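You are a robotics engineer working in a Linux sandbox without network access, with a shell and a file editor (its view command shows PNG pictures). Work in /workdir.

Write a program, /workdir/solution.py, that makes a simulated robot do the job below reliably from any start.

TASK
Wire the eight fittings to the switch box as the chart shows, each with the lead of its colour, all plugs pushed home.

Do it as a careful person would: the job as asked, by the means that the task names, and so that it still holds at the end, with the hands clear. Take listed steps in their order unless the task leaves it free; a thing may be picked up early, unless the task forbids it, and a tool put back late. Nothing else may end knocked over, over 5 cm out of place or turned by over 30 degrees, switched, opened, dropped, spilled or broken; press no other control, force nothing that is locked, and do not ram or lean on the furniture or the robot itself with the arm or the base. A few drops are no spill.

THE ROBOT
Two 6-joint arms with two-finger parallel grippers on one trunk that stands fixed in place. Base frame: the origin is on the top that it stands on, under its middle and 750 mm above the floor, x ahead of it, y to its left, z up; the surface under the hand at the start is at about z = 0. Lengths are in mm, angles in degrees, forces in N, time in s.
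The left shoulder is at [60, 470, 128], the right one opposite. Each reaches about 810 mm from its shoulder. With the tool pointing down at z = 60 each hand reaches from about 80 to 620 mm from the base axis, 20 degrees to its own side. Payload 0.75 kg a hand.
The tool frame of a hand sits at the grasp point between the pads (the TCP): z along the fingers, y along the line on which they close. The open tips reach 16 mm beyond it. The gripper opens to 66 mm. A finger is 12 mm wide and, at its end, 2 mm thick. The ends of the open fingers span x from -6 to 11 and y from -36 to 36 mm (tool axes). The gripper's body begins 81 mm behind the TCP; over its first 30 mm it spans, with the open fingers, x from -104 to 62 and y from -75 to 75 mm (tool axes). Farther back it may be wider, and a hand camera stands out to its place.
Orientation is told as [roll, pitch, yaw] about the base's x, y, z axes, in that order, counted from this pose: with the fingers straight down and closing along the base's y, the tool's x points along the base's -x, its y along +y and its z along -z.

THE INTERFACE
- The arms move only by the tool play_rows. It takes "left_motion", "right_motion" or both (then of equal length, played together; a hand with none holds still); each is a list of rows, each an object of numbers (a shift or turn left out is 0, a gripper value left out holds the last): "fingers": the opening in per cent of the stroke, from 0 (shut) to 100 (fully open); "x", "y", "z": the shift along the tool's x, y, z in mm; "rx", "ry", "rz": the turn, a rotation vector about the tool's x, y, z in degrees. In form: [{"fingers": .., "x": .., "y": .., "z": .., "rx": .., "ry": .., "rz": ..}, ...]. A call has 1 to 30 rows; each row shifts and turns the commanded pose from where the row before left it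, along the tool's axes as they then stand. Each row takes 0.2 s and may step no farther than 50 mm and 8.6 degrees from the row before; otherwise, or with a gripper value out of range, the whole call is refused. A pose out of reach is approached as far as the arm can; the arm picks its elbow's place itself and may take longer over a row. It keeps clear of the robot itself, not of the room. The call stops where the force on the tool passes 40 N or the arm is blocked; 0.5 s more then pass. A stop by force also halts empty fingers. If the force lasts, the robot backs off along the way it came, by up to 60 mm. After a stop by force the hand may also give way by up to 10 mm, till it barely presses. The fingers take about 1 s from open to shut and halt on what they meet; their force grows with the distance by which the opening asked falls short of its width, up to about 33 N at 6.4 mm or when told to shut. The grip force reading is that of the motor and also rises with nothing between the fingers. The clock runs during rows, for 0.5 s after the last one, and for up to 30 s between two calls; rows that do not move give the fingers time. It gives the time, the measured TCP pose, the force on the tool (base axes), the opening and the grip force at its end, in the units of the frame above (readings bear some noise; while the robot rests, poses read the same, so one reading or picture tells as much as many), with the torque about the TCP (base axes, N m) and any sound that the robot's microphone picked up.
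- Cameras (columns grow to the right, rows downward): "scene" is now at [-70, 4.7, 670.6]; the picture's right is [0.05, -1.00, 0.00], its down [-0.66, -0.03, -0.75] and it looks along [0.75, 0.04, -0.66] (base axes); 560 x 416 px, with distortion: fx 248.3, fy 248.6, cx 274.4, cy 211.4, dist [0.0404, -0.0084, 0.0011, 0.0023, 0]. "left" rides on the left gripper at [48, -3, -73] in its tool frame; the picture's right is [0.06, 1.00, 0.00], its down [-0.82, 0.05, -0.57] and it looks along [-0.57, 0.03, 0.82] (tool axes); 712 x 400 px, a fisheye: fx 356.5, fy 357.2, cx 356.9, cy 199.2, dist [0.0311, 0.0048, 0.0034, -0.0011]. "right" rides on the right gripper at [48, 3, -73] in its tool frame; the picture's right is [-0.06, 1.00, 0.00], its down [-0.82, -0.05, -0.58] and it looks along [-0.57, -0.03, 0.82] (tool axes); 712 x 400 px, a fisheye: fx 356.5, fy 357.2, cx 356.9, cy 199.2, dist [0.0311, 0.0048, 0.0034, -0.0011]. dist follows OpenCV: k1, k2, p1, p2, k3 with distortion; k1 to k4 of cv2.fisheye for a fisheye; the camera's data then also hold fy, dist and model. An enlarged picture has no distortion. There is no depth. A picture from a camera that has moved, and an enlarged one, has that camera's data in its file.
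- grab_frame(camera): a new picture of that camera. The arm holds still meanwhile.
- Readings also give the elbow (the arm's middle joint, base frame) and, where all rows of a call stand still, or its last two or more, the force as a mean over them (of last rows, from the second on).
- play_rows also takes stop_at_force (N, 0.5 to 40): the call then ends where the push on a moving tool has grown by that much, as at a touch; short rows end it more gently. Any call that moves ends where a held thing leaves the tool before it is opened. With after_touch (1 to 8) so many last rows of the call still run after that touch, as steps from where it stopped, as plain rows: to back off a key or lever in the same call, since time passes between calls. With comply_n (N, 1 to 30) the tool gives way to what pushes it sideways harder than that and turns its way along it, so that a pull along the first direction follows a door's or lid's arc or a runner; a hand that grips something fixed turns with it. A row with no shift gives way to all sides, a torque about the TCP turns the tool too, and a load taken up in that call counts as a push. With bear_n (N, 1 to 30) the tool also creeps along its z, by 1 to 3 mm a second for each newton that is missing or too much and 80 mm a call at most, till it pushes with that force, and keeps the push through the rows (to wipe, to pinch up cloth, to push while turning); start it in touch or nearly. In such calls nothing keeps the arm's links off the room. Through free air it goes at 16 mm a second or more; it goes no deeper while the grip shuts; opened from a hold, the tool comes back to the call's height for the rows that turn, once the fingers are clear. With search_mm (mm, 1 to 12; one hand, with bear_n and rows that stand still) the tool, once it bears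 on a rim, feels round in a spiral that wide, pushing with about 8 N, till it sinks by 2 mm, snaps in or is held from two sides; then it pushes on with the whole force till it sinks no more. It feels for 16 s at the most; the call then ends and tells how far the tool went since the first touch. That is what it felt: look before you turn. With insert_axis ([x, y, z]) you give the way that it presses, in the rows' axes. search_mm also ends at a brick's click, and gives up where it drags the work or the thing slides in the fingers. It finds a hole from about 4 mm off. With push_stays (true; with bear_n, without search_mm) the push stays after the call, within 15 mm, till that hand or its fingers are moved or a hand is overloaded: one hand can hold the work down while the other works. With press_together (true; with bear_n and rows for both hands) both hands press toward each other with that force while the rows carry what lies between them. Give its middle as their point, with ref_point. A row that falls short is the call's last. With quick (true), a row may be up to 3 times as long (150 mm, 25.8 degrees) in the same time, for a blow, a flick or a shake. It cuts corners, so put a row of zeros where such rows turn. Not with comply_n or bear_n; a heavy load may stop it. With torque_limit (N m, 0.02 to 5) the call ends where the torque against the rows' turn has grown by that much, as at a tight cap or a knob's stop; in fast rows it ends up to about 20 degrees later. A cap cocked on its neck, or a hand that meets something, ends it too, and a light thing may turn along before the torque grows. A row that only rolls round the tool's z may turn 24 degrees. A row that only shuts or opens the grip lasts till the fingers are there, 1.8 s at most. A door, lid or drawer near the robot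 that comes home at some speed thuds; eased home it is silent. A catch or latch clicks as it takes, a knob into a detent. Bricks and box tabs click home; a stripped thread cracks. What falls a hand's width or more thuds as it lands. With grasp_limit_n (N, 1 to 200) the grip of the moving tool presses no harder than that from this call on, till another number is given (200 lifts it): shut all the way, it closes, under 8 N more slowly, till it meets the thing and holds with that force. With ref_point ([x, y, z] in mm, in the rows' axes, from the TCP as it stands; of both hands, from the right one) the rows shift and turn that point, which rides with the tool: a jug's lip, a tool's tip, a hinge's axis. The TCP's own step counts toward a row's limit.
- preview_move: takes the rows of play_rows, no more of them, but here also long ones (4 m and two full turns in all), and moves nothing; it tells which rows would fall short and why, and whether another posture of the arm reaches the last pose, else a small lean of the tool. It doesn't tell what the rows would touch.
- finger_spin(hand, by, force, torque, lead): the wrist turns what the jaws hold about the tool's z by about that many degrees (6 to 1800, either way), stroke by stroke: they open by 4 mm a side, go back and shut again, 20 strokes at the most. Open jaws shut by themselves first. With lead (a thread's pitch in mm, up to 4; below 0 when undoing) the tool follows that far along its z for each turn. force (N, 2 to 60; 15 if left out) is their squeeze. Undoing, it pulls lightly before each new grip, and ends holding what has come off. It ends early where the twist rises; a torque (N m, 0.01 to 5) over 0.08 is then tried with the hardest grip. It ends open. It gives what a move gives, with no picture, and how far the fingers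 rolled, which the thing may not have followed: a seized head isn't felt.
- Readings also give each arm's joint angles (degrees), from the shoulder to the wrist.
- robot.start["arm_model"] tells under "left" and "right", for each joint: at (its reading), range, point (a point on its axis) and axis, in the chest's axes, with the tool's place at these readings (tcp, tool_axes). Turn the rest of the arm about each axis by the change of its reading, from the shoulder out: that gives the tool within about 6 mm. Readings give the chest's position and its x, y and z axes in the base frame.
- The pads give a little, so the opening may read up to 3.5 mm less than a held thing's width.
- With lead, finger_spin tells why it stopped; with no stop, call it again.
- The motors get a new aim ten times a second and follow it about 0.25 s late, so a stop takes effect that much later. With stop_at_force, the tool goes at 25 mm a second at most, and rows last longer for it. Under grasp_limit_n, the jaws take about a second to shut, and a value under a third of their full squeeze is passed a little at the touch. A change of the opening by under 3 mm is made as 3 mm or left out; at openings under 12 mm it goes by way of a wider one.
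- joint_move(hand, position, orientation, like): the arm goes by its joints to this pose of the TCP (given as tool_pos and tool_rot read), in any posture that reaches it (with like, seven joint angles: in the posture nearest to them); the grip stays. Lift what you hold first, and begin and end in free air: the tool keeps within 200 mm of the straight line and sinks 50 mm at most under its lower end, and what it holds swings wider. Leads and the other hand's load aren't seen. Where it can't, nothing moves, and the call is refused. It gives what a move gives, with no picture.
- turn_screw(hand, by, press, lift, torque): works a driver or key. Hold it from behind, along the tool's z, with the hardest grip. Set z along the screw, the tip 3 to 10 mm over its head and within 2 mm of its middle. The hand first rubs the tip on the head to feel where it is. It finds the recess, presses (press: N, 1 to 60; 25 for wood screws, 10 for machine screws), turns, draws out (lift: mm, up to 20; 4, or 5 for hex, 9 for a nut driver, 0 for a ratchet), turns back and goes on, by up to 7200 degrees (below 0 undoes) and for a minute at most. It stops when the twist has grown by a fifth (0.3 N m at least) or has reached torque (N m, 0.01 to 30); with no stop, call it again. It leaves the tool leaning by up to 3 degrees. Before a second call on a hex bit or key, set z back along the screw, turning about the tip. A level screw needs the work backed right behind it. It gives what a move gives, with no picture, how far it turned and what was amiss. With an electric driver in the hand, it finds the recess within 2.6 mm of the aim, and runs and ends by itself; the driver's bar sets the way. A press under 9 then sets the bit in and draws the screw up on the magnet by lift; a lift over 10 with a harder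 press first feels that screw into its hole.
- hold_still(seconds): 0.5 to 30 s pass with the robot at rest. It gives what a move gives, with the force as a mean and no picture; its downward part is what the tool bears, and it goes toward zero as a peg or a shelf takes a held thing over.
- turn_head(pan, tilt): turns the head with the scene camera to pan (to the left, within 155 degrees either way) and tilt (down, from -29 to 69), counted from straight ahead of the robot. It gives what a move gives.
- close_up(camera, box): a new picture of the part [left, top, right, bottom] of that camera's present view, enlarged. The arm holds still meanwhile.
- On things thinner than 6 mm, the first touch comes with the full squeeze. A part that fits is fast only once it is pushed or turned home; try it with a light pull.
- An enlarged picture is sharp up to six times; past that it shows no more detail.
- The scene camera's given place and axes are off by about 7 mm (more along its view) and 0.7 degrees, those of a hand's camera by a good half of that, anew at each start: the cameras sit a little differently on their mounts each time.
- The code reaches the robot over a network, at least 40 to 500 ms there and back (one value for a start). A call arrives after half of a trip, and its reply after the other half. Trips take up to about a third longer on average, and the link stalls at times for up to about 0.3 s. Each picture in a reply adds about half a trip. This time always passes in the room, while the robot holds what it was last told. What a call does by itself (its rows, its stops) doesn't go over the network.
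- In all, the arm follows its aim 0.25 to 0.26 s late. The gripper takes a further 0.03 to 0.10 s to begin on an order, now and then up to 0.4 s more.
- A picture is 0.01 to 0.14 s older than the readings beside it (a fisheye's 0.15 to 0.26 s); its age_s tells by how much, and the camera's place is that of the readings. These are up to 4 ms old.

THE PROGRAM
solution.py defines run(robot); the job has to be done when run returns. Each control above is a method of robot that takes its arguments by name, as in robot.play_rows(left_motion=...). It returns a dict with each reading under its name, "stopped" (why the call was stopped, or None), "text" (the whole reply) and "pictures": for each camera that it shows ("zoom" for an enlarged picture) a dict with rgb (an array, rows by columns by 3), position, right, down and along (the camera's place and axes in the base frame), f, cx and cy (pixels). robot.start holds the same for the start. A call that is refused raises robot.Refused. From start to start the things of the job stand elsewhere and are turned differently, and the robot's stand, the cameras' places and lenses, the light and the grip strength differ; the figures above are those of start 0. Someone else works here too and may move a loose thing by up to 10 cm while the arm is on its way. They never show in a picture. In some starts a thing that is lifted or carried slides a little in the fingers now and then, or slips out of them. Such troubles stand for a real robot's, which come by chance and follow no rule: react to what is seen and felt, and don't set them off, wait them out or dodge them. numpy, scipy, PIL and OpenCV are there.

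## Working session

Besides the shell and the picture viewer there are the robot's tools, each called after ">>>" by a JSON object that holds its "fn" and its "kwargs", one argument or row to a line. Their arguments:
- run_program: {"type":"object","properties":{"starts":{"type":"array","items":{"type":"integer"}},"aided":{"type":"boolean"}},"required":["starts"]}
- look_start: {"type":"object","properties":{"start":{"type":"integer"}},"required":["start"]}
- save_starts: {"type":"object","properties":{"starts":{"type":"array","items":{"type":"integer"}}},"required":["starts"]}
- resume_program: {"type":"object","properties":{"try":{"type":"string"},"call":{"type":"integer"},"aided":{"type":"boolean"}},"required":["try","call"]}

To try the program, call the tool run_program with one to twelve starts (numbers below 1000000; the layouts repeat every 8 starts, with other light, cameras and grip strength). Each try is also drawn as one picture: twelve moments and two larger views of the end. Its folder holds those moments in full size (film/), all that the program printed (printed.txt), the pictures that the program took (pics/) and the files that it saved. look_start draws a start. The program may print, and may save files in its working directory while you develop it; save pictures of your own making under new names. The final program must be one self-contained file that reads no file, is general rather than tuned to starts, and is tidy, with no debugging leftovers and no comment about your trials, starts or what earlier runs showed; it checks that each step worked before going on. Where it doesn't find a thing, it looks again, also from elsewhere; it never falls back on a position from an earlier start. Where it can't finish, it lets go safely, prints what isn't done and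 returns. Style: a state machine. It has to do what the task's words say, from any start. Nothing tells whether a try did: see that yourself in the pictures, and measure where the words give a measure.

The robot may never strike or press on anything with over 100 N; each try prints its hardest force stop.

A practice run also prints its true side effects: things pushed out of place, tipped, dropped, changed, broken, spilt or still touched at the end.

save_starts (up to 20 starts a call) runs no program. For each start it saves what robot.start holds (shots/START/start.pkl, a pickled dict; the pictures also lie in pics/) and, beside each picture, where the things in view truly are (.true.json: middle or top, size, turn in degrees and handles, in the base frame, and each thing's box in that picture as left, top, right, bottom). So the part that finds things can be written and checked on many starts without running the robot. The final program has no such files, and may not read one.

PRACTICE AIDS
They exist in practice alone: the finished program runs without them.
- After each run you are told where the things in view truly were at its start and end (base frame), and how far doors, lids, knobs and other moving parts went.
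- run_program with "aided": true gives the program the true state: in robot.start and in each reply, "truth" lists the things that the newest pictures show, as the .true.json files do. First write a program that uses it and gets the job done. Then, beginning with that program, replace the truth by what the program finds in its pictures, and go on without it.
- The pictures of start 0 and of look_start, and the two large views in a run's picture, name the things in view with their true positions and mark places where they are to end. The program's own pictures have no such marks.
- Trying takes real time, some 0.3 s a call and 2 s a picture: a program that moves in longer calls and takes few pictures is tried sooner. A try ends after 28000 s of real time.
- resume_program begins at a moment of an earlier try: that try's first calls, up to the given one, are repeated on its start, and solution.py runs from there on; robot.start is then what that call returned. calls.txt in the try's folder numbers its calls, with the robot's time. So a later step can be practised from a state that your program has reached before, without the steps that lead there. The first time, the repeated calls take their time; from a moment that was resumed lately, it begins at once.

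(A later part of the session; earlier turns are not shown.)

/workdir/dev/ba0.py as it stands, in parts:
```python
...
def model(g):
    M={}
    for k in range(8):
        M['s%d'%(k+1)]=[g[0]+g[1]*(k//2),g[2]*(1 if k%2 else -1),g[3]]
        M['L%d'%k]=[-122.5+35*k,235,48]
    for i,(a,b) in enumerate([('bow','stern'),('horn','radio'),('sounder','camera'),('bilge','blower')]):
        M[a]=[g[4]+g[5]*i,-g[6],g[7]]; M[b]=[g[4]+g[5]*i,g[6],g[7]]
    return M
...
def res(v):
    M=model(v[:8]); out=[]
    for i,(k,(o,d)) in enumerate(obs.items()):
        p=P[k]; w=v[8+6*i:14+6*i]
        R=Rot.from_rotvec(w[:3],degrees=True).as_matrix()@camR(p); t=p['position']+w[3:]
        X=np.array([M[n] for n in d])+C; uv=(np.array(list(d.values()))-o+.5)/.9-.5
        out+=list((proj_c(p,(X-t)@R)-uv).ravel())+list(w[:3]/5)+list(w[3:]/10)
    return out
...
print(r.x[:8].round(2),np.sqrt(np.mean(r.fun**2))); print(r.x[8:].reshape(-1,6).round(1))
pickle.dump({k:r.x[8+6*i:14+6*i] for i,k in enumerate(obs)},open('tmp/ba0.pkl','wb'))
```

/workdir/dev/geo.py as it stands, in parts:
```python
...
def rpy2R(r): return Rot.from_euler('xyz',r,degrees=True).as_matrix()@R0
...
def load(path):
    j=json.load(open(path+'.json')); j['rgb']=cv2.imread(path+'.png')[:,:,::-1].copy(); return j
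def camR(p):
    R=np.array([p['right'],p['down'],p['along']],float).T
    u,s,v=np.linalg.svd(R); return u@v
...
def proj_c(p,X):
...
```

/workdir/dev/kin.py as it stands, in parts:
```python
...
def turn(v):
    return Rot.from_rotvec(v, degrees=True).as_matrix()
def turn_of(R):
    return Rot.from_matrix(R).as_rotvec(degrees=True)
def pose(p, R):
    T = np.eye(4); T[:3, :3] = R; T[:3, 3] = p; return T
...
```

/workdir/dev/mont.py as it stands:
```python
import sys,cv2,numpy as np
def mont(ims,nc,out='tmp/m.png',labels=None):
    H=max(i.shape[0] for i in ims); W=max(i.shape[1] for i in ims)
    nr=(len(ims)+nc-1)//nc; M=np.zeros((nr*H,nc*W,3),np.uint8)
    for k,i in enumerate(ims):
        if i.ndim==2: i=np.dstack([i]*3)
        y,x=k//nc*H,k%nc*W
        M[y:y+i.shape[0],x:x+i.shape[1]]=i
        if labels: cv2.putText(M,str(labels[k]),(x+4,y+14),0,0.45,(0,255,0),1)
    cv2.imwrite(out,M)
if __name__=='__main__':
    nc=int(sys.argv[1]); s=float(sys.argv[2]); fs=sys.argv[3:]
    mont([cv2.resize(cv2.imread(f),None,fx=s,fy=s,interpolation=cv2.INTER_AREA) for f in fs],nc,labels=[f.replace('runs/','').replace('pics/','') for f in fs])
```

View /workdir/tmp/m.png

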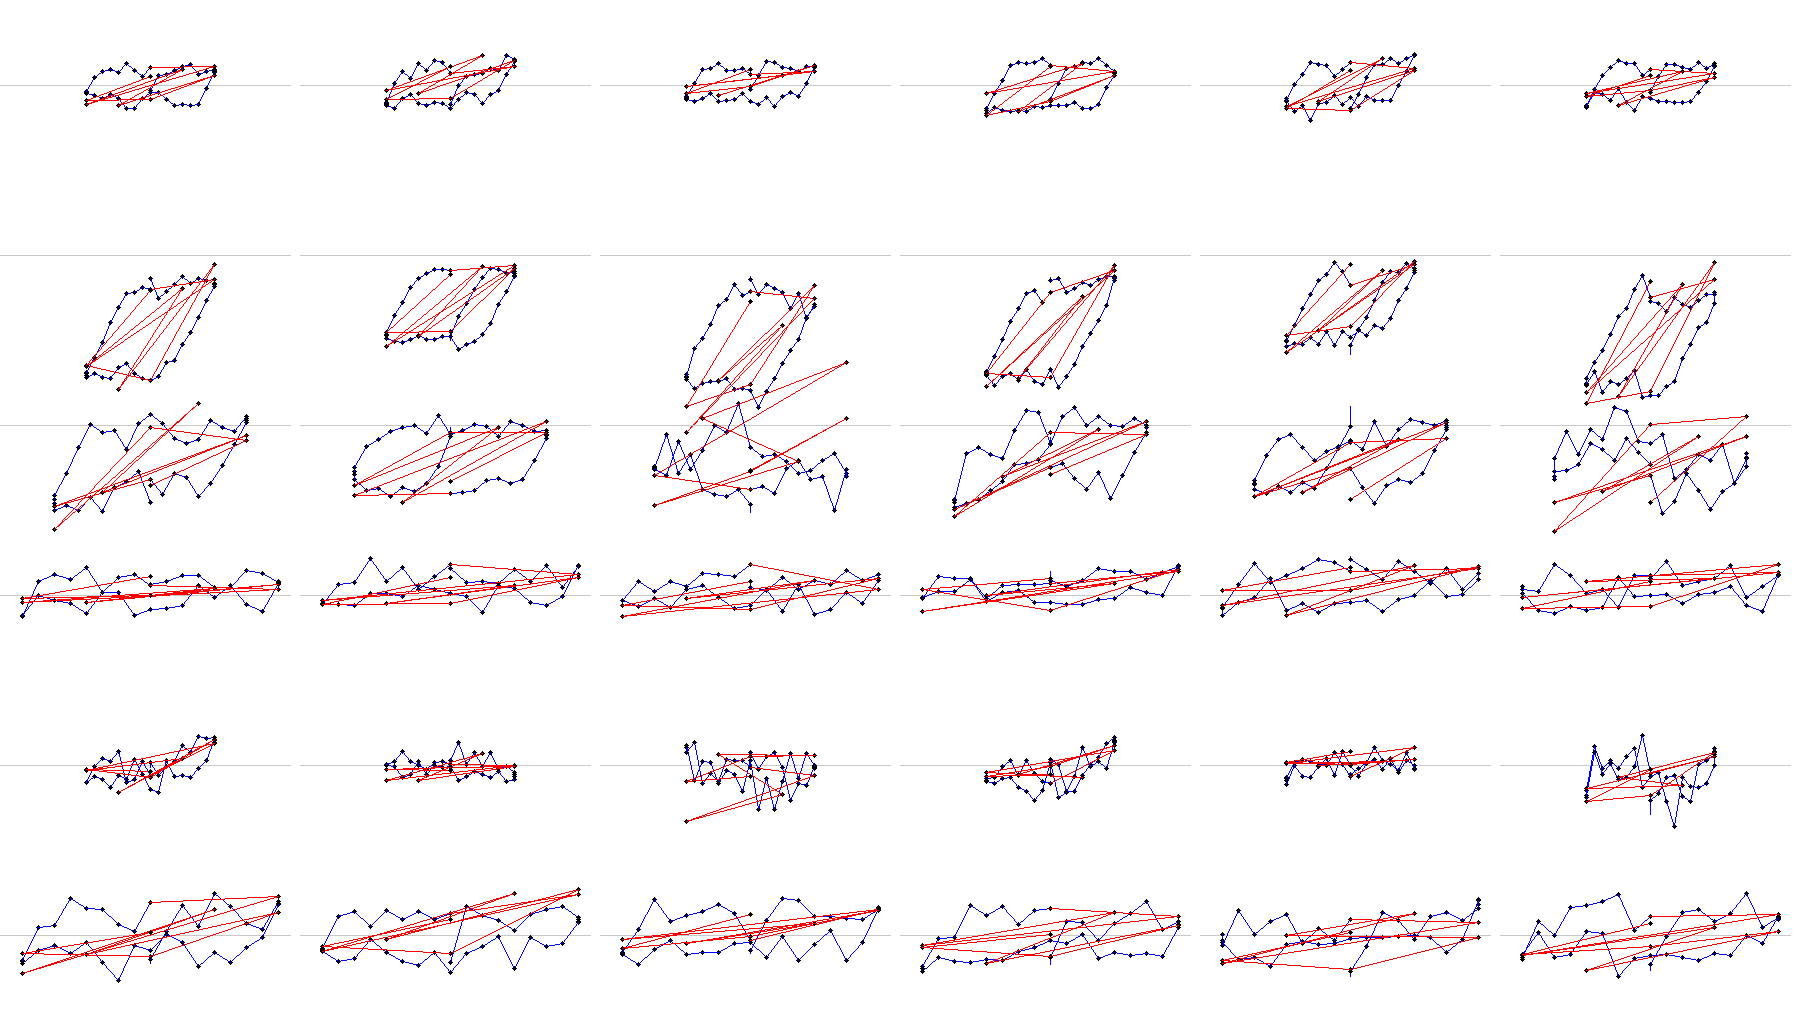

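```bash
cd /workdir; python3 - <<'EOF'
s=open('dev/ba0.py').read()
s=s.replace("M[a]=[g[4]+g[5]*i,-g[6],g[7]]; M[b]=[g[4]+g[5]*i,g[6],g[7]]","M[a]=[g[4]+g[5]*i,-g[6],g[7+i]]; M[b]=[g[4]+g[5]*i,g[6],g[11+i]]")
s=s.replace("v[:8]","v[:15]").replace("v[8+6*i:14+6*i]","v[15+6*i:21+6*i]").replace("100,35,","100,[35]*8,").replace("r.x[:8]","r.x[:15]").replace("r.x[8:]","r.x[15:]").replace("r.x[8+6*i:14+6*i]","r.x[15+6*i:21+6*i]")
open('dev/ba0.py','w').write(s)
EOF
python3 dev/ba0.py
cat > dev/font.py <<'EOF'
# Bold sans lettering as strokes: advance, then lines of x,y in hundredths of the font's size
# (capitals are 69 high). A line that begins with ~ is drawn as a smooth curve.
GLYPHS = {
    " ": (28, ""),
    "A": (72, "8,-4 35,70|37,70 64,-4|20,23 52,23"),
    "B": (72, "14,-9 14,78|~14,63 44,63 57,60 57,41 44,36 14,36|~14,36 46,36 61,31 61,9 46,5 14,5"),
    "C": (72, "~62,50 56,64 22,66 11,48 11,21 22,3 55,4 63,20"),
    "D": (72, "14,-9 14,78|~14,63 36,63 61,58 61,11 38,6 14,6"),
    "E": (67, "14,-9 14,78|14,63 56,63|14,35 53,35|14,6 58,6"),
    "G": (78, "~63,51 57,64 22,66 11,48 11,21 22,3 52,3 64,13|64,13 64,31 44,31"),
    "H": (72, "14,-9 14,78|58,-9 58,78|14,35 58,35"),
    "I": (28, "14,-9 14,78"),
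    "L": (61, "14,-9 14,78|14,6 53,6"),
    "M": (83, "13,-9 13,78|70,-9 70,78|19,70 42,2 65,70"),
    "N": (72, "13,-9 13,78|59,-9 59,78|15,70 57,-1"),
    "O": (78, "~39,64 22,64 11,48 11,21 22,5 39,5|~39,64 56,64 66,48 66,21 56,5 39,5"),
    "P": (67, "14,-9 14,78|~14,63 42,63 56,59 56,35 42,30 14,30"),
    "R": (72, "14,-9 14,78|~14,63 45,63 59,59 59,37 45,32 14,32|42,31 64,-4"),
    "S": (67, "~54,53 50,64 18,65 10,49 20,39 47,32 58,22 51,4 15,4 10,16"),
    "T": (61, "30,-9 30,63|6,63 55,63"),
    "U": (72, "~13,78 13,24 16,4 55,4 59,24 59,78"),
    "W": (94, "7,73 26,-2|27,-2 47,70 67,-2|68,-2 87,73"),
    "X": (67, "10,73 60,-4|57,73 6,-4"),
    "Y": (67, "7,73 33,30 60,73|33,30 33,-9"),
    "1": (56, "30,78 30,5|11,5 48,5|28,64 12,53"),
    "2": (56, "~10,53 14,65 40,65 45,47 34,35 16,21 10,5|10,5 47,5"),
    "3": (56, "~10,54 15,65 40,65 45,48 36,36 25,35|~25,35 38,35 47,26 43,4 15,4 9,16"),
    "4": (56, "39,-9 39,78|36,68 6,20|6,19 49,19"),
    "5": (56, "44,64 15,64 13,35|~13,35 26,42 44,40 47,16 38,4 15,4 10,14"),
    "6": (56, "~44,57 38,66 17,64 10,44 10,20 17,4 39,4 46,18 42,38 22,41 12,28"),
    "7": (56, "9,63 45,63|~45,61 32,42 23,18 23,-9"),
    "8": (56, "~28,36 13,41 11,58 20,65 36,65 45,58 43,41 28,36|~28,36 11,31 8,12 18,4 38,4 48,12 45,31 28,36"),
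}


def lettering(text, width, height, scale):
    """Coverage (0 to 1) of a text that fills width x height mm, at scale pixels to the mm."""
    canvas = np.zeros((69 * 2, 200 * len(text)), np.uint8)
    left = 0
    for letter in text:
        advance, strokes = GLYPHS[letter]
        for stroke in filter(None, strokes.split("|")):
            line = np.array([p.split(",") for p in stroke.lstrip("~").split()], float)
            for _ in range(3 * stroke.startswith("~")):
                cut = np.stack([0.75 * line[:-1] + 0.25 * line[1:], 0.25 * line[:-1] + 0.75 * line[1:]], 1)
                line = np.vstack([line[0], cut.reshape(-1, 2), line[-1]])
            points = np.round((line * [1, -1] + [left, 69]) * 2).astype(np.int32)
            cv2.polylines(canvas, [points], False, 255, 25)
        left += advance
    inked = np.flatnonzero(canvas.any(0))
    canvas = canvas[:, inked[0]:inked[-1] + 1].astype(np.float32) / 255
    width = width or height * canvas.shape[1] / canvas.shape[0]
    return cv2.resize(canvas, (round(width * scale), round(height * scale)), interpolation=cv2.INTER_AREA)
EOF
cat > tmp/t.py <<'EOF'
import sys; sys.path.insert(0,'dev')
from geo import *
exec(open('dev/font.py').read())
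from mont import mont
ims=[(255-255*lettering(t,None,10,4)).astype(np.uint8) for t in ['SWITCH BOX 12345678','STERN LIGHT RADIO CAMERA BLOWER','HORN SOUNDER BILGE PUMP GREY']]
mont([np.pad(i,8,constant_values=255) for i in ims],1)
EOF
python3 tmp/t.py
```

```text
[ -90.19   60.3    25.74   35.89 -113.01   70.44   99.32   34.36   35.85
   33.75   34.83   36.82   36.33   33.5    32.78] 1.3647423105738345
[[ 1.1  4.   4.8 -2.9 -1.  11.3]
 [-1.3  4.3  3.7  0.5  7.3  9.4]
 [-1.4  3.2  4.3 -6.5  2.7  4.9]
 [-1.2  3.9  4.2 -0.1  3.4  9.3]
 [-1.6  3.5  4.6 -2.6  3.7 10.6]
 [-0.7  4.4  5.1 -1.3  1.2 10.2]
 [-2.   3.6  5.9 -4.   1.9 11. ]
 [-2.8  1.2  4.8 -8.8  3.5  6.6]
 [ 1.1 -0.9  0.6 -2.1  3.  -2.2]
 [ 1.9 -1.1  1.4 -1.2 -0.9 -3.7]]
```

View /workdir/tmp/m.png

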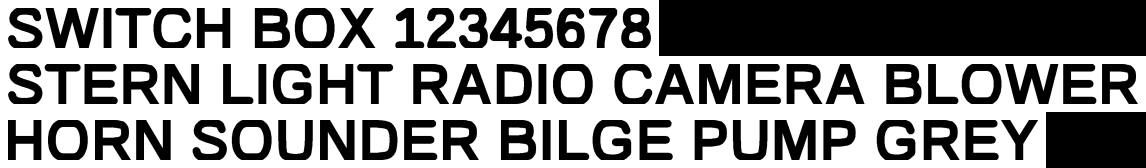

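```bash
cd /workdir; cat > dev/ba2.py <<'EOF'
import sys; sys.path.insert(0,'dev')
from geo import *
from scipy.optimize import least_squares
import pickle,glob,os
from mont import mont
exec(open('dev/font.py').read())
np.set_printoptions(precision=2,suppress=True,linewidth=200)
C=np.array([460,25,0.])
W=pickle.load(open('tmp/ba0.pkl','rb'))
fs=sorted(os.path.basename(f)[:-4] for f in glob.glob('runs/009_start4/pics/*.png') if '000_' not in f)
pairs=[(fs[i],fs[i+1]) for i in range(0,len(fs),2)]
def setpose(p,w):
    q=dict(p); R=Rot.from_rotvec(w[:3],degrees=True).as_matrix()@camR(p)
    q['position']=np.array(p['position'])+w[3:]-C; q['right'],q['down'],q['along']=R.T; return q
if __name__=='__main__':
  ims=[]
  for a,b in pairs:
    if a not in ('007_left','017_left','013_left','039_right'): continue
    p=load('runs/009_start4/pics/'+a); z=load('runs/009_start4/pics/'+b)
    # the wide picture resampled into the zoom's pixels, blended with the zoom
    u,v=np.meshgrid(np.arange(712.),np.arange(712.))
    d=np.stack([(u-z['cx'])/z['f'],(v-z['cy'])/z['f'],u*0+1],-1)@camR(z).T@camR(p)
    uv=proj_c(p,d).astype(np.float32); w=cv2.remap(p['rgb'],uv[...,0],uv[...,1],cv2.INTER_CUBIC)
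    g1=cv2.cvtColor(w,cv2.COLOR_RGB2GRAY); g2=cv2.cvtColor(z['rgb'],cv2.COLOR_RGB2GRAY)
    ims.append(np.dstack([g1,g1,g2]))
    wp=np.eye(3,dtype=np.float32)[:2]
    cc,wp=cv2.findTransformECC(cv2.GaussianBlur(g2,(0,0),2)[60:],g1[60:],wp,cv2.MOTION_AFFINE)
    print(a,cc,wp.round(4).tolist(), wp@[356,300,1]-[356,300])
  mont(ims,2)
EOF
python3 dev/ba2.py
```

```text
007_left 0.9890935578555923 [[1.0, -0.0003000000142492354, -2.201200008392334], [0.000699999975040555, 1.0003000497817993, -2.2321999073028564]] [-2.29 -1.9 ]
013_left 0.9828158369166405 [[1.0052000284194946, -0.0006000000284984708, -5.613699913024902], [0.0010000000474974513, 1.0085999965667725, -12.861200332641602]] [-3.94 -9.92]
017_left 0.986289056648392 [[0.9983000159263611, -0.00430000014603138, 6.294099807739258], [-0.0, 1.0039000511169434, -11.892399787902832]] [  4.39 -10.75]
039_right 0.9796136886607426 [[1.0, -0.0017000000225380063, 0.7301999926567078], [0.0005000000237487257, 0.9988999962806702, 1.6302000284194946]] [0.23 1.49]
```

```bash
cd /workdir; python3 - <<'EOF'
import re
s=open('runs/010_start4/solution.py').read()
i=s.index("    go('right',[380")
s=s[:i]+'''    go('right',[380,-350,260],rpy2R([0,0,0]))
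    def shot(h,p,o):
        go(h,p,rpy2R(o)); last[0]=robot.hold_still(seconds=1.5)
        robot.grab_frame(camera=h)
        robot.close_up(camera=h,box=[206,0,506,300])
    for p,o in [([340,60,130],[0,0,0]),([400,50,130],[0,0,0]),([470,60,130],[0,-10,0]),([500,130,130],[0,0,0]),([430,130,130],[0,0,0]),([360,130,130],[0,0,0]),([360,230,130],[0,0,0]),([500,230,130],[0,0,0]),([380,190,130],[0,0,-90]),([520,190,130],[0,0,-90]),([520,80,130],[0,-10,-90]),([400,80,130],[0,-10,-90]),([400,290,130],[0,0,-90]),([520,290,130],[0,0,-90])]:
        shot('left',p,o)
    go('left',[380,350,260],rpy2R([0,0,0]))
    for p,o in [([340,-10,130],[0,0,0]),([400,-10,130],[0,-10,0]),([480,-10,130],[0,-20,10]),([490,-80,130],[0,-10,0]),([430,-80,130],[0,0,0]),([360,-80,130],[0,0,0]),([360,-180,130],[0,0,0]),([500,-180,130],[0,0,0]),([380,-140,130],[0,0,90]),([520,-140,130],[0,-10,90]),([520,-40,130],[0,-20,90]),([400,-40,130],[0,-10,90]),([400,-240,130],[0,0,90]),([520,-240,130],[0,0,90])]:
        shot('right',p,o)
    go('right',[420,-80,130],rpy2R([0,0,0]))
    for i in range(5): robot.grab_frame(camera='right')
'''
s=s.replace("        print(h,'aim'","        0 and print(h,'aim'")
open('solution.py','w').write(s)
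EOF
```

```text
(no output)
```

>>> {"fn": "run_program", "kwargs": {
  "starts": [4]
}}

```text
start 4: the program ran to its end; ended at 137 s after 120 calls; force stops 0; side effects: none; picture: runs/013_start4/film.png
truly, at the start (base frame, mm): grey lead middle [495.0, -306.0, 21.0]; grey plug middle [512.0, -217.0, 31.0], turned -90.0 degrees; grey plug middle [478.0, -217.0, 31.0], turned -90.0 degrees; orange lead middle [355.0, -306.0, 21.0]; orange plug middle [372.0, -217.0, 31.0], turned -90.0 degrees; orange plug middle [338.0, -217.0, 31.0], turned -90.0 degrees; purple lead middle [565.0, -306.0, 21.0]; purple plug middle [582.0, -217.0, 31.0], turned -90.0 degrees; purple plug middle [548.0, -217.0, 31.0], turned -90.0 degrees; brown lead middle [425.0, -306.0, 21.0]; brown plug middle [442.0, -217.0, 31.0], turned -90.0 degrees; brown plug middle [408.0, -217.0, 31.0], turned -90.0 degrees; white lead middle [425.0, 356.0, 21.0]; white plug middle [443.0, 267.0, 31.0], turned 90.0 degrees; white plug middle [407.0, 267.0, 31.0], turned 90.0 degrees; red lead middle [565.0, 356.0, 21.0]
truly, at the end (base frame, mm): grey lead middle [495.0, -306.0, 21.0]; grey plug middle [512.0, -217.0, 31.0], turned -90.0 degrees; grey plug middle [478.0, -217.0, 31.0], turned -90.0 degrees; orange lead middle [355.0, -306.0, 21.0]; orange plug middle [372.0, -217.0, 31.0], turned -90.0 degrees; orange plug middle [338.0, -217.0, 31.0], turned -90.0 degrees; purple lead middle [565.0, -306.0, 21.0]; purple plug middle [582.0, -217.0, 31.0], turned -90.0 degrees; purple plug middle [548.0, -217.0, 31.0], turned -90.0 degrees; brown lead middle [425.0, -306.0, 21.0]; brown plug middle [442.0, -217.0, 31.0], turned -90.0 degrees; brown plug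 middle [408.0, -217.0, 31.0], turned -90.0 degrees; white lead middle [425.0, 356.0, 21.0]; white plug middle [443.0, 267.0, 31.0], turned 90.0 degrees; white plug middle [407.0, 267.0, 31.0], turned 90.0 degrees; red lead middle [565.0, 356.0, 21.0]
```

```bash
cd /workdir; D=$(ls -d runs/*_start4 | tail -1); echo $D; python3 - <<EOF
import sys; sys.path.insert(0,'dev')
from geo import *
import glob
fs=sorted(f[:-4] for f in glob.glob('$D/pics/*right.png'))[-5:]
g=[cv2.cvtColor(load(f)['rgb'],cv2.COLOR_RGB2GRAY)[:130].astype(np.float32) for f in fs]
for f,a in zip(fs,g): print(load(f)['position'],cv2.phaseCorrelate(a,g[-1]))
EOF
python3 dev/mont.py 3 0.8 $(ls $D/pics/*left.png | sed -n '10,15p') $(ls $D/pics/*right.png | sed -n '10,15p')
```

```text
runs/013_start4
[370.8, -76.8, 202.2] ((-0.4764031808305731, -0.10743008080642369), 0.9467561024795343)
[370.8, -76.7, 202.2] ((-0.23344752251989576, 0.2817108336163443), 1.005776738414058)
[370.8, -76.7, 202.2] ((-0.15570000993329813, 0.3576862067700972), 0.9963529407830886)
[370.8, -76.7, 202.2] ((-0.08179177838923124, 0.4326065971784345), 0.9994865442990275)
[370.8, -76.7, 202.2] ((0.0, 0.5), 1.0)
```

View /workdir/tmp/m.png

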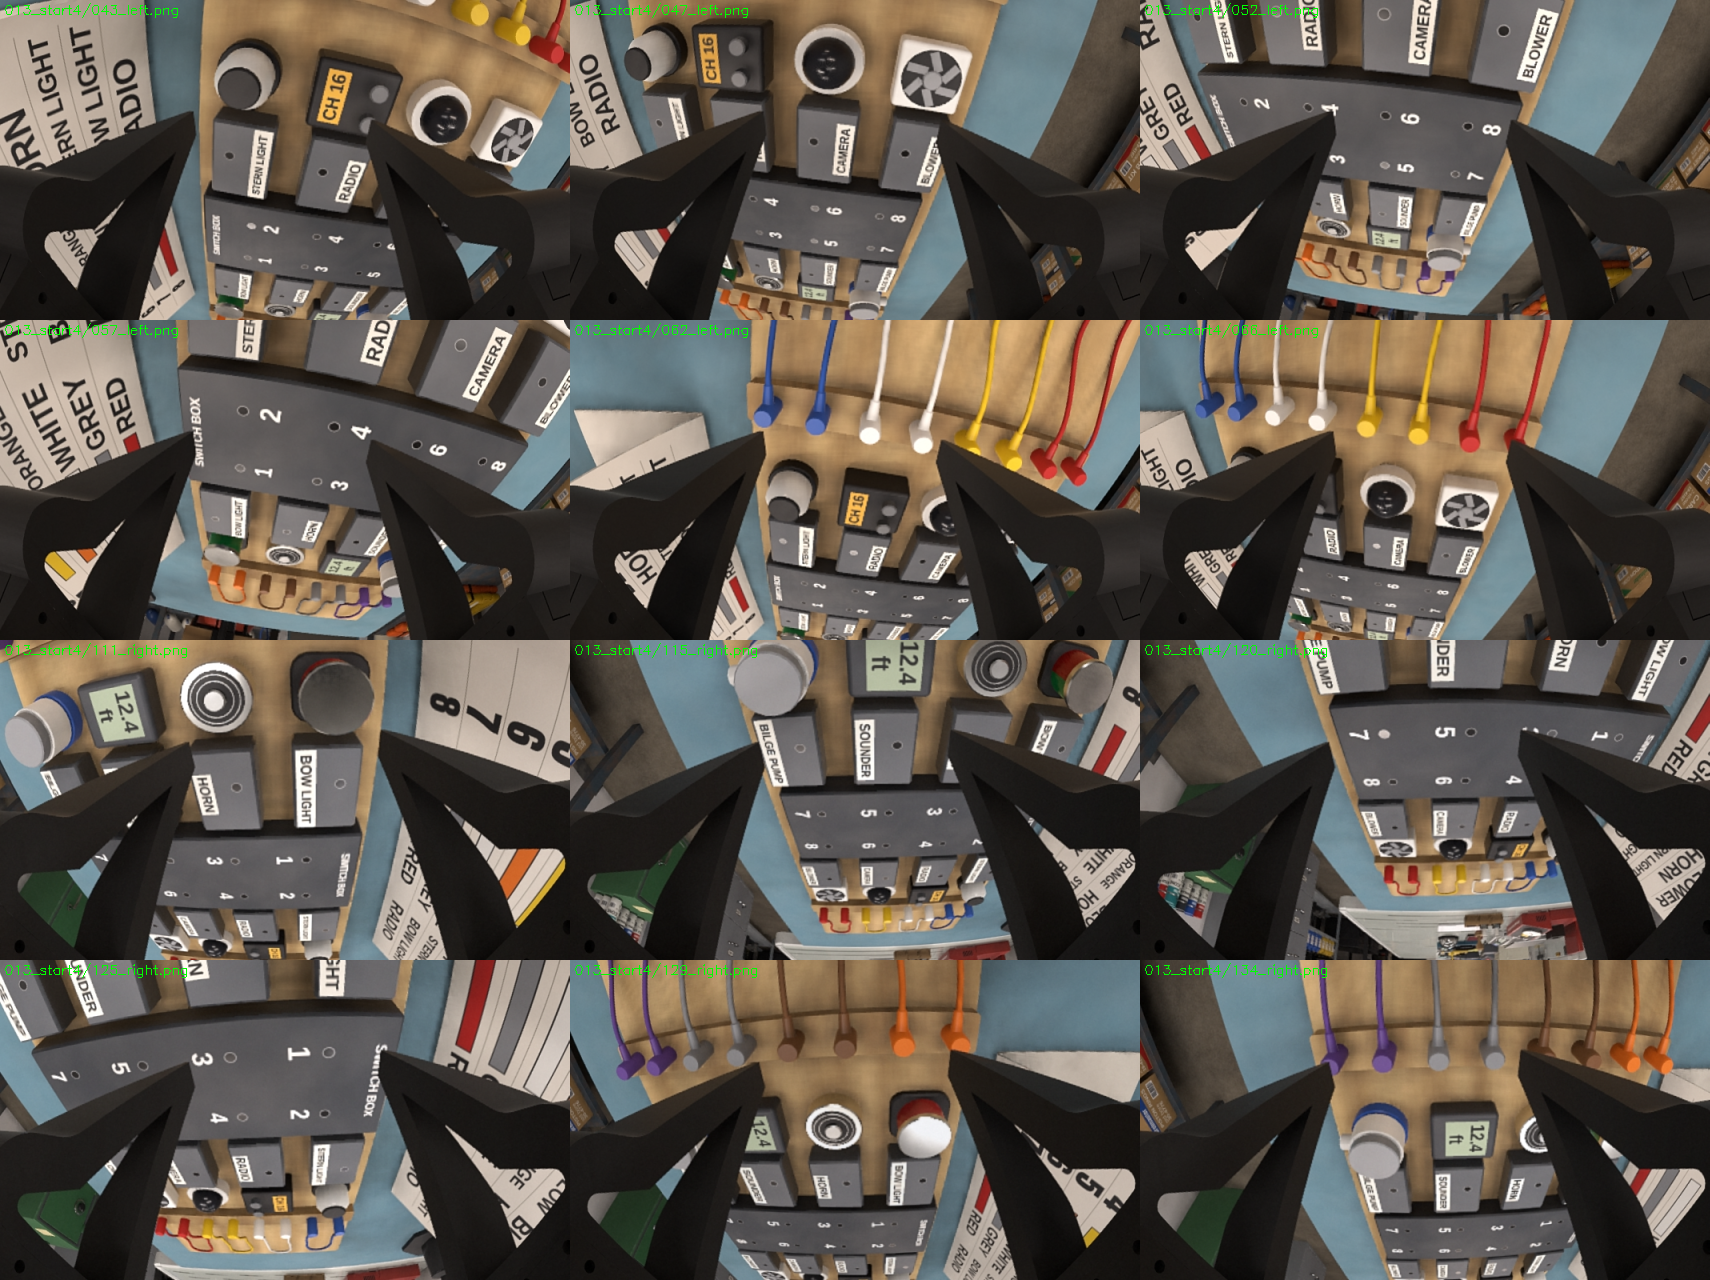

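```bash
cd /workdir; cat > dev/view.py <<'EOF'
class View:
    """A picture with its lens and its camera's pose T in some frame."""

    def __init__(self, picture):
        self.rgb = np.asarray(picture["rgb"], np.float32)
        self.grey = self.rgb.mean(2)
        self.model = picture.get("model")
        self.f = np.array([picture["f"], picture.get("fy", picture["f"])], float)
        self.c = np.array([picture["cx"], picture["cy"]], float)
        self.dist = np.array(picture.get("dist", []), float)
        axes = np.array([picture["right"], picture["down"], picture["along"]], float).T
        self.read = pose(picture["position"], Rot.from_matrix(axes).as_matrix())
        self.T = self.read

    def project(self, points, T=None):
        T = self.T if T is None else T
        X = (np.asarray(points, float) - T[:3, 3]) @ T[:3, :3]
        if self.model == "fisheye":
            r = np.hypot(X[..., 0], X[..., 1]) + 1e-9
            t = np.minimum(np.arctan2(r, X[..., 2]), 1.5)
            xy = X[..., :2] * (t * np.polyval([*self.dist[::-1], 1], t * t) / r)[..., None]
        else:
            xy = X[..., :2] / np.maximum(X[..., 2:], 1e-3)
            if self.model == "radial":
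                k1, k2, p1, p2, k3 = self.dist
                x, y = np.moveaxis(np.clip(xy, -1.8, 1.8), -1, 0)
                r2 = x * x + y * y
                g = np.polyval([k3, k2, k1, 1], r2)
                xy = np.stack([x * g + 2 * p1 * x * y + p2 * (r2 + 2 * x * x),
                               y * g + 2 * p2 * x * y + p1 * (r2 + 2 * y * y)], -1)
        return xy * self.f + self.c

    def rays(self, pixels):
        K = np.array([[self.f[0], 0, self.c[0]], [0, self.f[1], self.c[1]], [0, 0, 1]])
        undo = cv2.fisheye.undistortPoints if self.model == "fisheye" else cv2.undistortPoints
        flat = undo(np.asarray(pixels, float).reshape(-1, 1, 2), K, self.dist if self.model else None)
        return unit(np.c_[flat[:, 0], np.ones(len(flat))] @ self.T[:3, :3].T)

    def at_height(self, pixels, z):
        rays = self.rays(pixels)
        return self.T[:3, 3] + rays * ((z - self.T[2, 3]) / rays[:, 2])[:, None]

    def inside(self, pixels, margin=0):
        size = np.array(self.grey.shape[::-1])
        return np.all((pixels >= margin) & (pixels <= size - 1 - margin), -1)

    def sample(self, image, points):
        """The image's values where a 2-D array of points is seen."""
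        pixels = self.project(points).astype(np.float32)
        return cv2.remap(image, pixels[..., 0], pixels[..., 1], cv2.INTER_LINEAR, borderMode=cv2.BORDER_REPLICATE)


def unit(v):
    return v / np.maximum(np.linalg.norm(v, axis=-1, keepdims=True), 1e-9)


def grid(centre, shape, scale, down=(1, 0, 0), right=(0, 1, 0)):
    """Points of a flat patch of the given shape, at scale pixels to the mm."""
    rows, columns = ((np.arange(n) - (n - 1) / 2) / scale for n in shape)
    return np.asarray(centre, float) + rows[:, None, None] * np.asarray(down) + columns[None, :, None] * np.asarray(right)


def peaks(scores, count, apart):
    """The best places of a score map, from its middle and to a fraction of a pixel, each with its score."""
    scores, found = scores.copy(), []
    for _ in range(count):
        i, j = np.unravel_index(np.argmax(scores), scores.shape)
        if 0 < i < scores.shape[0] - 1 and 0 < j < scores.shape[1] - 1:
            lines = scores[i - 1:i + 2, j], scores[i, j - 1:j + 2]
            fine = [(c - a) / (2 * max(2 * b - a - c, 1e-6)) for a, b, c in lines]
            found.append((np.array([i, j]) + fine - (np.array(scores.shape) - 1) / 2, float(scores[i, j])))
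        scores[max(i - apart, 0):i + apart + 1, max(j - apart, 0):j + apart + 1] = -1
    return found


def nudged(T, step):
    """The pose shifted by step[:3] and turned about its own origin by step[3:]."""
    return pose(T[:3, 3] + step[:3], turn(step[3:]) @ T[:3, :3])
EOF
cat > dev/ba3.py <<'EOF'
import sys; sys.path.insert(0,'dev')
from geo import load
from kin import *
import cv2,pickle,glob,os
from scipy.optimize import least_squares
from mont import mont
exec(open('dev/font.py').read()); exec(open('dev/view.py').read())
np.set_printoptions(precision=2,suppress=True,linewidth=200)
S=4
def plate(text,tw,th,w,h):
    t=lettering(text,tw,th,S); im=np.full((round((h+3)*S),round((w+3)*S)),0.3,np.float32); m=round(1.5*S); im[m:-m,m:-m]=1
    i,j=(np.array(im.shape)-t.shape)//2; im[i:i+t.shape[0],j:j+t.shape[1]]=1-0.85*t; return im
marks={}
for k in range(8):
    marks['d%d'%(k+1)]=[np.array([-90+60*(k//2)+18.5,25.5*(1 if k%2 else -1),36]),np.pad(lettering(str(k+1),None,12.3,S),3*S)]
    r=np.hypot(*(grid([0,0,0],(44,44),S)[...,:2].transpose(2,0,1)))
    marks['s%d'%(k+1)]=[np.array([-90+60*(k//2),25.5*(1 if k%2 else -1),36]),np.exp(-((r-3.4)/0.3)**2).astype(np.float32)]
marks['sb']=[np.array([-123,0,36.]),np.pad(lettering('SWITCH BOX',61,6.5,S),2*S)]
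for i,(n,tw,th,w,h) in enumerate([('BOW LIGHT',57,7,64,13),('HORN',29,7,35,13),('SOUNDER',48,7,53,13),('BILGE PUMP',58,6.5,64,12),('STERN LIGHT',58,6.2,64,12),('RADIO',36,7.5,42,13),('CAMERA',42,7,48,13),('BLOWER',43,7,49,13)]):
    s=1 if i>3 else -1
    marks[n]=[np.array([-90+70*(i%4),93*s,35.]),plate(n,tw,th,w,h)]
    marks['f'+n]=[np.array([-113+70*(i%4),99*s,35.]),marks['s1'][1]]
def match(v,c,t,rad,count=1,blur=0,sc=S):
    px=v.project([c,c+[1,0,0],c+[0,1,0]])
    if not v.inside(px[0],4): return []
    J=(px[1:]-px[0]).T; foot=np.linalg.norm(np.linalg.inv(J),axis=1)
    if foot.max()>2.2: return []
    sg=np.hypot(0.8*foot,blur)*sc
    if sc!=S: t=cv2.resize(t,None,fx=sc/S,fy=sc/S,interpolation=cv2.INTER_AREA)
    t=cv2.GaussianBlur(t,(0,0),sigmaX=sg[1],sigmaY=sg[0])
    n=int(rad*sc); p=v.sample(v.grey,grid(c,np.array(t.shape)+2*n,sc))
    if blur: p=cv2.GaussianBlur(p,(0,0),blur*sc)
    return [(c+[*(o/sc),0],s) for o,s in peaks(cv2.matchTemplate(p,t,cv2.TM_CCOEFF_NORMED),count,int(6*sc))]
def fit(v,X,px,prior,w=(8,3)):
    r=least_squares(lambda s:np.r_[(v.project(X,nudged(prior,s))-px).ravel(),s[:3]/w[0],s[3:]/w[1]],np.zeros(6),loss='soft_l1')
    v.T=nudged(prior,r.x); return np.linalg.norm(v.project(X)-px,axis=1)
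def lock(v):
    prior=v.T; cand=[]
    for n,(c,t) in marks.items():
        if n[0] in 'sf' and n!='sb': continue
        cand+=[(n,c,p,s) for p,s in match(v,c,t,36,3,1.0,1) if s>0.55]
    A=np.array([c[1][0]+1j*c[1][1] for c in cand]); B=np.array([c[2][0]+1j*c[2][1] for c in cand]); sc=np.array([c[3] for c in cand]); best=(0,None)
    for i in range(len(A)):
        for j in range(i):
            if abs(A[i]-A[j])<45: continue
            m=(B[i]-B[j])/(A[i]-A[j])
            if abs(m-1)>0.2: continue
            inl=np.abs(B[i]+m*(A-A[i])-B)<6
            if (sc[inl]-.4).sum()>best[0]: best=((sc[inl]-.4).sum(),inl)
    if best[1] is None: return None
    use=[c for c,k in zip(cand,best[1]) if k]
    fit(v,np.array([c[1] for c in use]),v.project([c[2] for c in use]),prior)
    for rad in (10,4,3):
        m=[(n,c,*x) for n,(c,t) in marks.items() if n[0] not in 'sf' or n=='sb' for x in match(v,c,t,rad) if x[1]>0.7]
        if len(m)<3: return None
        px=v.project([a[2] for a in m]); e=fit(v,np.array([a[1] for a in m]),px,prior)
    return {a[0]:p for a,p,k in zip(m,px,e) if k<4},[a[3] for a in m],e
if __name__=='__main__':
    fs=sorted(f[:-4] for f in glob.glob('runs/013_start4/pics/*.png') if '000_' not in f)[:56]
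    out=[]
    for a,b in zip(fs[::2],fs[1::2]):
        v=View(load(a)); v.T=pose([-460,-25,0],np.eye(3))@v.read
        r=lock(v)
        if r is None: print(a,'fail'); continue
        D=v.T@np.linalg.inv(pose([-460,-25,0],np.eye(3))@v.read)
        print(a[-9:],len(r[0]),np.mean(r[1]).round(2),np.sqrt(np.mean(r[2]**2)).round(2),v.T[:3,3]-v.read[:3,3]+[460,25,0],turn_of(D[:3,:3]))
        out.append((a,b,v.T,r[0]))
    pickle.dump(out,open('tmp/ba3.pkl','wb'))
EOF
time python3 dev/ba3.py
```

```text
/005_left 12 0.93 0.96 [-0.8   5.93  7.54] [-1.14  4.14  4.8 ]
/009_left 12 0.91 1.1 [-0.8   5.66  8.27] [-1.18  4.04  4.38]
/014_left 9 0.94 1.04 [-2.69  5.19  4.94] [-1.79  3.6   4.22]
/019_left 5 0.95 0.69 [-1.31  4.91  6.97] [-2.02  3.82  3.93]
/023_left 9 0.93 0.84 [-1.02  2.6   9.28] [-1.34  4.29  5.01]
/028_left 11 0.91 0.8 [-2.01  2.3   8.65] [-1.13  4.27  5.37]
/033_left 6 0.92 0.38 [-4.18  0.96 10.25] [-1.65  4.09  5.94]
/037_left 6 0.92 0.35 [-4.65  2.34 10.21] [-2.21  3.43  5.17]
/043_left 11 0.93 0.53 [-1.55 10.8   6.82] [-1.1   3.74  5.54]
/047_left 10 0.94 0.4 [ 1.22 11.41  6.9 ] [-1.5   3.51  4.22]
/052_left 14 0.9 0.75 [ 1.7  13.68  4.77] [-1.08  4.14  2.87]
/057_left 11 0.92 1.07 [ 1.18 11.84  5.09] [-0.95  4.67  4.69]
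/062_left 8 0.92 0.32 [-3.22 11.31  0.87] [-2.84  3.22  5.73]
runs/013_start4/pics/066_left fail
073_right 13 0.93 1.02 [ 0.7   0.95 -4.71] [ 2.01 -0.83  1.02]
078_right 11 0.93 0.85 [-0.38  0.46 -5.18] [ 1.74 -1.3   1.32]
082_right 6 0.95 0.9 [-1.34  2.97 -4.14] [ 0.93 -1.76  1.07]
087_right 5 0.9 0.85 [ 2.13  3.34 -1.71] [ 0.98 -0.38  0.91]
092_right 8 0.92 0.92 [-0.66  2.35 -4.56] [ 1.54 -1.38  0.84]
096_right 11 0.89 1.11 [-0.54  2.57 -4.33] [ 1.71 -1.17  0.83]
101_right 5 0.91 0.57 [ 0.89  2.05 -3.  ] [ 1.7  -0.81  0.75]
106_right 3 0.93 0.32 [0.63 2.13 1.57] [ 0.76 -0.43  0.24]
111_right 12 0.93 0.56 [-2.04  6.98 -0.45] [ 1.03 -0.38  0.88]
115_right 12 0.92 0.75 [-0.94  6.    0.66] [ 0.89 -0.73  0.95]
120_right 10 0.92 0.58 [1.54 7.81 0.86] [ 0.87 -0.67  1.23]
125_right 8 0.92 0.39 [-0.78  7.78  0.51] [ 0.69 -0.32  1.04]
129_right 8 0.9 0.41 [-3.11  4.51 -3.28] [ 1.72 -0.84  0.62]
134_right 7 0.91 0.31 [-2.67  3.47 -3.92] [ 1.7  -0.92  0.71]
real	0m7.041s
user	0m5.889s
sys	0m0.280s
```

```bash
cd /workdir; cat > dev/ba4.py <<'EOF'
import sys; sys.path.insert(0,'dev')
from ba3 import *
from scipy.sparse import lil_matrix
data=pickle.load(open('tmp/ba3.pkl','rb'))
plugs={'p%d%s'%(k,'RL'[s>0]):np.array([-122.5+35*k,235.*s,48]) for k in range(8) for s in(-1,1)}
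def plugtop(z,c,rad=4):
    if not z.inside(z.project(c),45): return []
    sc=6; p=z.sample(z.rgb,grid(c,(int((18+2*rad)*sc),)*2,sc)); p=cv2.GaussianBlur(p,(0,0),1)
    gx=cv2.Sobel(p,-1,1,0); gy=cv2.Sobel(p,-1,0,1); g=np.minimum(np.sqrt((gx**2+gy**2).sum(2)),40)
    best=[]
    for R in np.arange(5.4,7.1,0.2):
        r=np.hypot(*(grid([0,0,0],(18*sc,)*2,sc)[...,:2].transpose(2,0,1))); t=np.exp(-((r-R)/0.25)**2).astype(np.float32)
        best+=[(s,R,c+[*(o/sc),0]) for o,s in peaks(cv2.matchTemplate(g,t,cv2.TM_CCOEFF_NORMED),1,3)]
    return [max(best,key=lambda a:a[0])] if best else []
Vs=[];Zs=[]
for a,b,T,_ in data:
    v=View(load(a)); z=View(load(b)); v.T=z.T=T; Vs.append(v); Zs.append(z)
for it in range(3):
    obs=[];Rs=[]
    for i,(v,z) in enumerate(zip(Vs,Zs)):
        z.T=v.T
        for n,(c,t) in marks.items():
            ring=n[0] in 'sf' and n!='sb'
            if not ring:
                obs+=[(i,0,n,v.project(p)) for p,s in match(v,c,t,4) if s>0.85]
            if z.inside(z.project(c+np.array([[9,9,0],[-9,-9,0],[9,-9,0],[-9,9,0]])*[1,1 if ring or n[0]=='d' else 3.5,1])).all():
                obs+=[(i,1,n,z.project(p)) for p,s in match(z,c,t,3) if s>(0.45 if ring else 0.85)]
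        for n,c in plugs.items():
            if np.linalg.norm(c-z.T[:3,3])<220:
                for s,R,p in plugtop(z,c):
                    if s>0.45: obs.append((i,1,n,z.project(p))); Rs.append(R)
    names=list(marks); idx={n:k for k,n in enumerate(names)}; nV=len(Vs)
    T0=[v.T for v in Vs]; X0=np.array([marks[n][0] for n in names])
    groups={}
    for i,k,n,p in obs: groups.setdefault((i,k),[]).append((n,p))
    def res(x):
        X=X0+x[6*nV:].reshape(-1,3); out=[]
        for (i,k),g in groups.items():
            v=(Vs,Zs)[k][i]; P=np.array([plugs[n] if n in plugs else X[idx[n]] for n,_ in g])
            out.append(((v.project(P,nudged(T0[i],x[6*i:6*i+6]))-[p for _,p in g])*(3,1.5)[k]).ravel())
        return np.concatenate(out+[x*0.02])
    r=least_squares(res,np.zeros(6*nV+X0.size),loss='soft_l1',max_nfev=12)
    for i,v in enumerate(Vs): v.T=nudged(T0[i],r.x[6*i:6*i+6])
    for n,d in zip(names,r.x[6*nV:].reshape(-1,3)): marks[n][0]=marks[n][0]+d
    print(it,len(obs),np.sqrt(np.mean(r.fun**2)),np.median(np.abs(r.fun)),len(Rs),np.median(Rs))
for n in names: print(n,marks[n][0],sum(o[2]==n for o in obs))
for i,k,n,p in obs:
    if n in plugs: Zs[i].T=Vs[i].T; print(n,(Zs[i].at_height(p,48)[0]-plugs[n])[:2],end='; ')
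pickle.dump(([(d[0],d[1],v.T) for d,v in zip(data,Vs)],{n:marks[n][0] for n in names}),open('tmp/ba4.pkl','wb'))
EOF
time python3 dev/ba4.py
```

```text
0 424 0.648698775499082 0.35108243329403876 23 6.200000000000001
1 431 0.6175626560080466 0.3148259695111335 23 6.200000000000001
2 431 0.6233859360936557 0.31819131167935666 22 6.200000000000001
d1 [-72.1  -25.86  36.23] 20
s1 [-90.11 -26.01  36.53] 7
d2 [-72.11  25.9   36.27] 20
s2 [-90.08  25.87  36.61] 6
d3 [-12.3  -26.48  36.21] 29
s3 [-30.2  -26.05  36.56] 9
d4 [-12.15  25.75  36.23] 26
s4 [-30.13  25.87  36.6 ] 10
d5 [ 47.6  -26.5   36.12] 29
s5 [ 29.79 -26.06  36.53] 12
d6 [47.66 25.43 36.14] 27
s6 [29.87 25.87 36.56] 10
d7 [107.45 -26.41  36.1 ] 24
s7 [ 89.75 -26.18  36.48] 6
d8 [107.72  25.43  36.11] 24
s8 [89.91 25.85 36.5 ] 8
sb [-123.17   -0.32   36.2 ] 12
BOW LIGHT [-90.27 -93.91  36.06] 13
fBOW LIGHT [-113.14 -100.02   36.39] 3
HORN [-20.32 -94.29  36.1 ] 19
fHORN [ -43.19 -100.01   36.46] 4
SOUNDER [ 49.65 -94.37  36.06] 17
fSOUNDER [  26.7  -100.03   36.52] 5
BILGE PUMP [119.62 -93.89  36.47] 1
fBILGE PUMP [  96.6  -100.14   36.51] 5
STERN LIGHT [-90.  93.  35.] 0
fSTERN LIGHT [-113.02   99.98   36.62] 3
RADIO [-20.17  93.74  36.14] 19
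fRADIO [-42.95 100.    36.73] 2
CAMERA [49.77 93.74 36.03] 21
fCAMERA [26.96 99.83 36.52] 5
BLOWER [119.97  93.65  35.92] 12
fBLOWER [97.61 99.68 35.32] 1
p2L [-0.    0.01]; p4L [0.03 0.02]; p5L [0.   0.01]; p6L [-0.08 -0.01]; p7L [0.04 0.01]; p0L [-0.01 -0.03]; p1L [ 0.04 -0.08]; p2L [-0.02  0.03]; p3L [-0.03  0.06]; p0R [-0. -0.]; p1R [0.01 0.04]; p2R [ 0.   -0.04]; p4R [ 0.05 -0.03]; p5R [-0.15  0.08]; p6R [ 0.11 -0.01]; p7R [-0.03 -0.06]; p1R [-0.01 -0.01]; p2R [ 0.05 -0.04]; p3R [-0.03  0.04]; p4R [-0.01 -0.07]; p5R [-0.02 -0.01]; p6R [0.01 0.1 ]; 
real	0m33.668s
user	0m31.226s
sys	0m0.545s
```

```bash
cd /workdir; cat > dev/ba5.py <<'EOF'
import sys; sys.path.insert(0,'dev')
from ba3 import *
from scipy.optimize import minimize
data,M=pickle.load(open('tmp/ba4.pkl','rb'))
Zs=[]
for a,b,T in data:
    for f in (a,b):
        z=View(load(f)); z.T=T; Zs.append(z)
ims=[]
for i,n in enumerate(['BOW LIGHT','HORN','SOUNDER','BILGE PUMP','STERN LIGHT','RADIO','CAMERA','BLOWER','SWITCH BOX']):
    c=np.array([-90+70*(i%4),94*(1 if i>3 else -1),36.1]) if i<8 else np.array([-123,0,36.1]); G=grid(c,(20*8,76*8),8); best=[]
    for z in Zs:
        px=z.project(G[::20,::20]); p=z.sample(z.grey,G)
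        if z.inside(px).mean()>.97 and (p<25).mean()<0.02: best.append((np.abs(np.diff(p,axis=1)).mean()/p.std(),p))
    p=max(best,key=lambda a:a[0])[1]; ims.append(p.astype(np.uint8))
    hi=np.percentile(p,90 if i<8 else 97); lo=np.percentile(p,20); w=p>(hi+lo)/2
    if i<8:
        k,lab,st,_=cv2.connectedComponentsWithStats(w.astype(np.uint8)); x,y,ww,hh,_=st[1+np.argmax(st[1:,4])]
        t=~w[y+6:y+hh-6,x+6:x+ww-6]; ys,xs=np.nonzero(t); ys=ys+y+6; xs=xs+x+6
        print(n,'plate',ww/8,hh/8,'at',(y+hh/2)/8-10,(x+ww/2)/8-38,end=' ')
    else: ys,xs=np.nonzero(w)
    print('text',(xs.max()-xs.min()+1)/8,(ys.max()-ys.min()+1)/8,'at',(ys.max()+ys.min()+1)/16-10,(xs.max()+xs.min()+1)/16-38, 'natural',lettering(n,None,10,10).shape[1]/100)
mont(ims,3,'tmp/m1.png')
# side views for heights: vertical planes through the ornaments
ims=[]
for v in Zs[::2]:
    if len(ims)<12 and v.T[2,3]>0:
        im=v.rgb.astype(np.uint8)[:,:,::-1].copy()
        for s in(-1,1):
            for k in range(4):
                P=v.project([[-105+70*k,s*155,h] for h in range(10,101,10)])
                for h,p in enumerate(P): cv2.circle(im,tuple(map(int,p)),2,(0,0,255) if h in(4,9) else (0,255,0),-1)
        ims.append(im)
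sel=[Zs[2*k] for k in (0,4,13,15,17,24)]
ims=[]
for v in sel:
    im=v.rgb.astype(np.uint8)[:,:,::-1].copy()
    for s in(-1,1):
        for k in range(4):
            P=v.project([[-105+70*k,s*155,h] for h in range(10,101,10)])
            for h,p in enumerate(P): cv2.circle(im,tuple(map(int,p)),2,(0,0,255) if h in(4,9) else (0,255,0),-1)
    ims.append(im)
mont(ims,2)
EOF
python3 dev/ba5.py
```

```text
BOW LIGHT plate 63.25 13.375 at -0.0625 0.125 text 55.75 7.125 at -0.1875 0.125 natural 8.2
HORN plate 34.5 13.375 at -0.0625 -0.5 text 29.5 7.625 at -0.1875 -0.625 natural 4.07
SOUNDER plate 55.375 13.25 at -0.125 -0.0625 text 48.375 7.25 at -0.25 -0.3125 natural 7.16
BILGE PUMP plate 63.125 13.75 at -0.125 -0.1875 text 56.0 6.75 at -0.25 -0.25 natural 8.86
STERN LIGHT plate 63.25 13.375 at 0.1875 0.0 text 55.75 5.875 at 0.1875 0.0 natural 9.63
RADIO plate 41.375 13.375 at 0.1875 0.0625 text 35.625 8.5 at 0.125 0.0625 natural 4.49
CAMERA plate 48.25 13.375 at 0.0625 -0.125 text 42.125 7.125 at -0.0625 -0.1875 natural 6.25
BLOWER plate 48.375 13.5 at 0.125 -0.0625 text 42.375 7.375 at 0.0625 -0.1875 natural 6.29
text 61.875 7.25 at 0.0 -0.3125 natural 9.19
```

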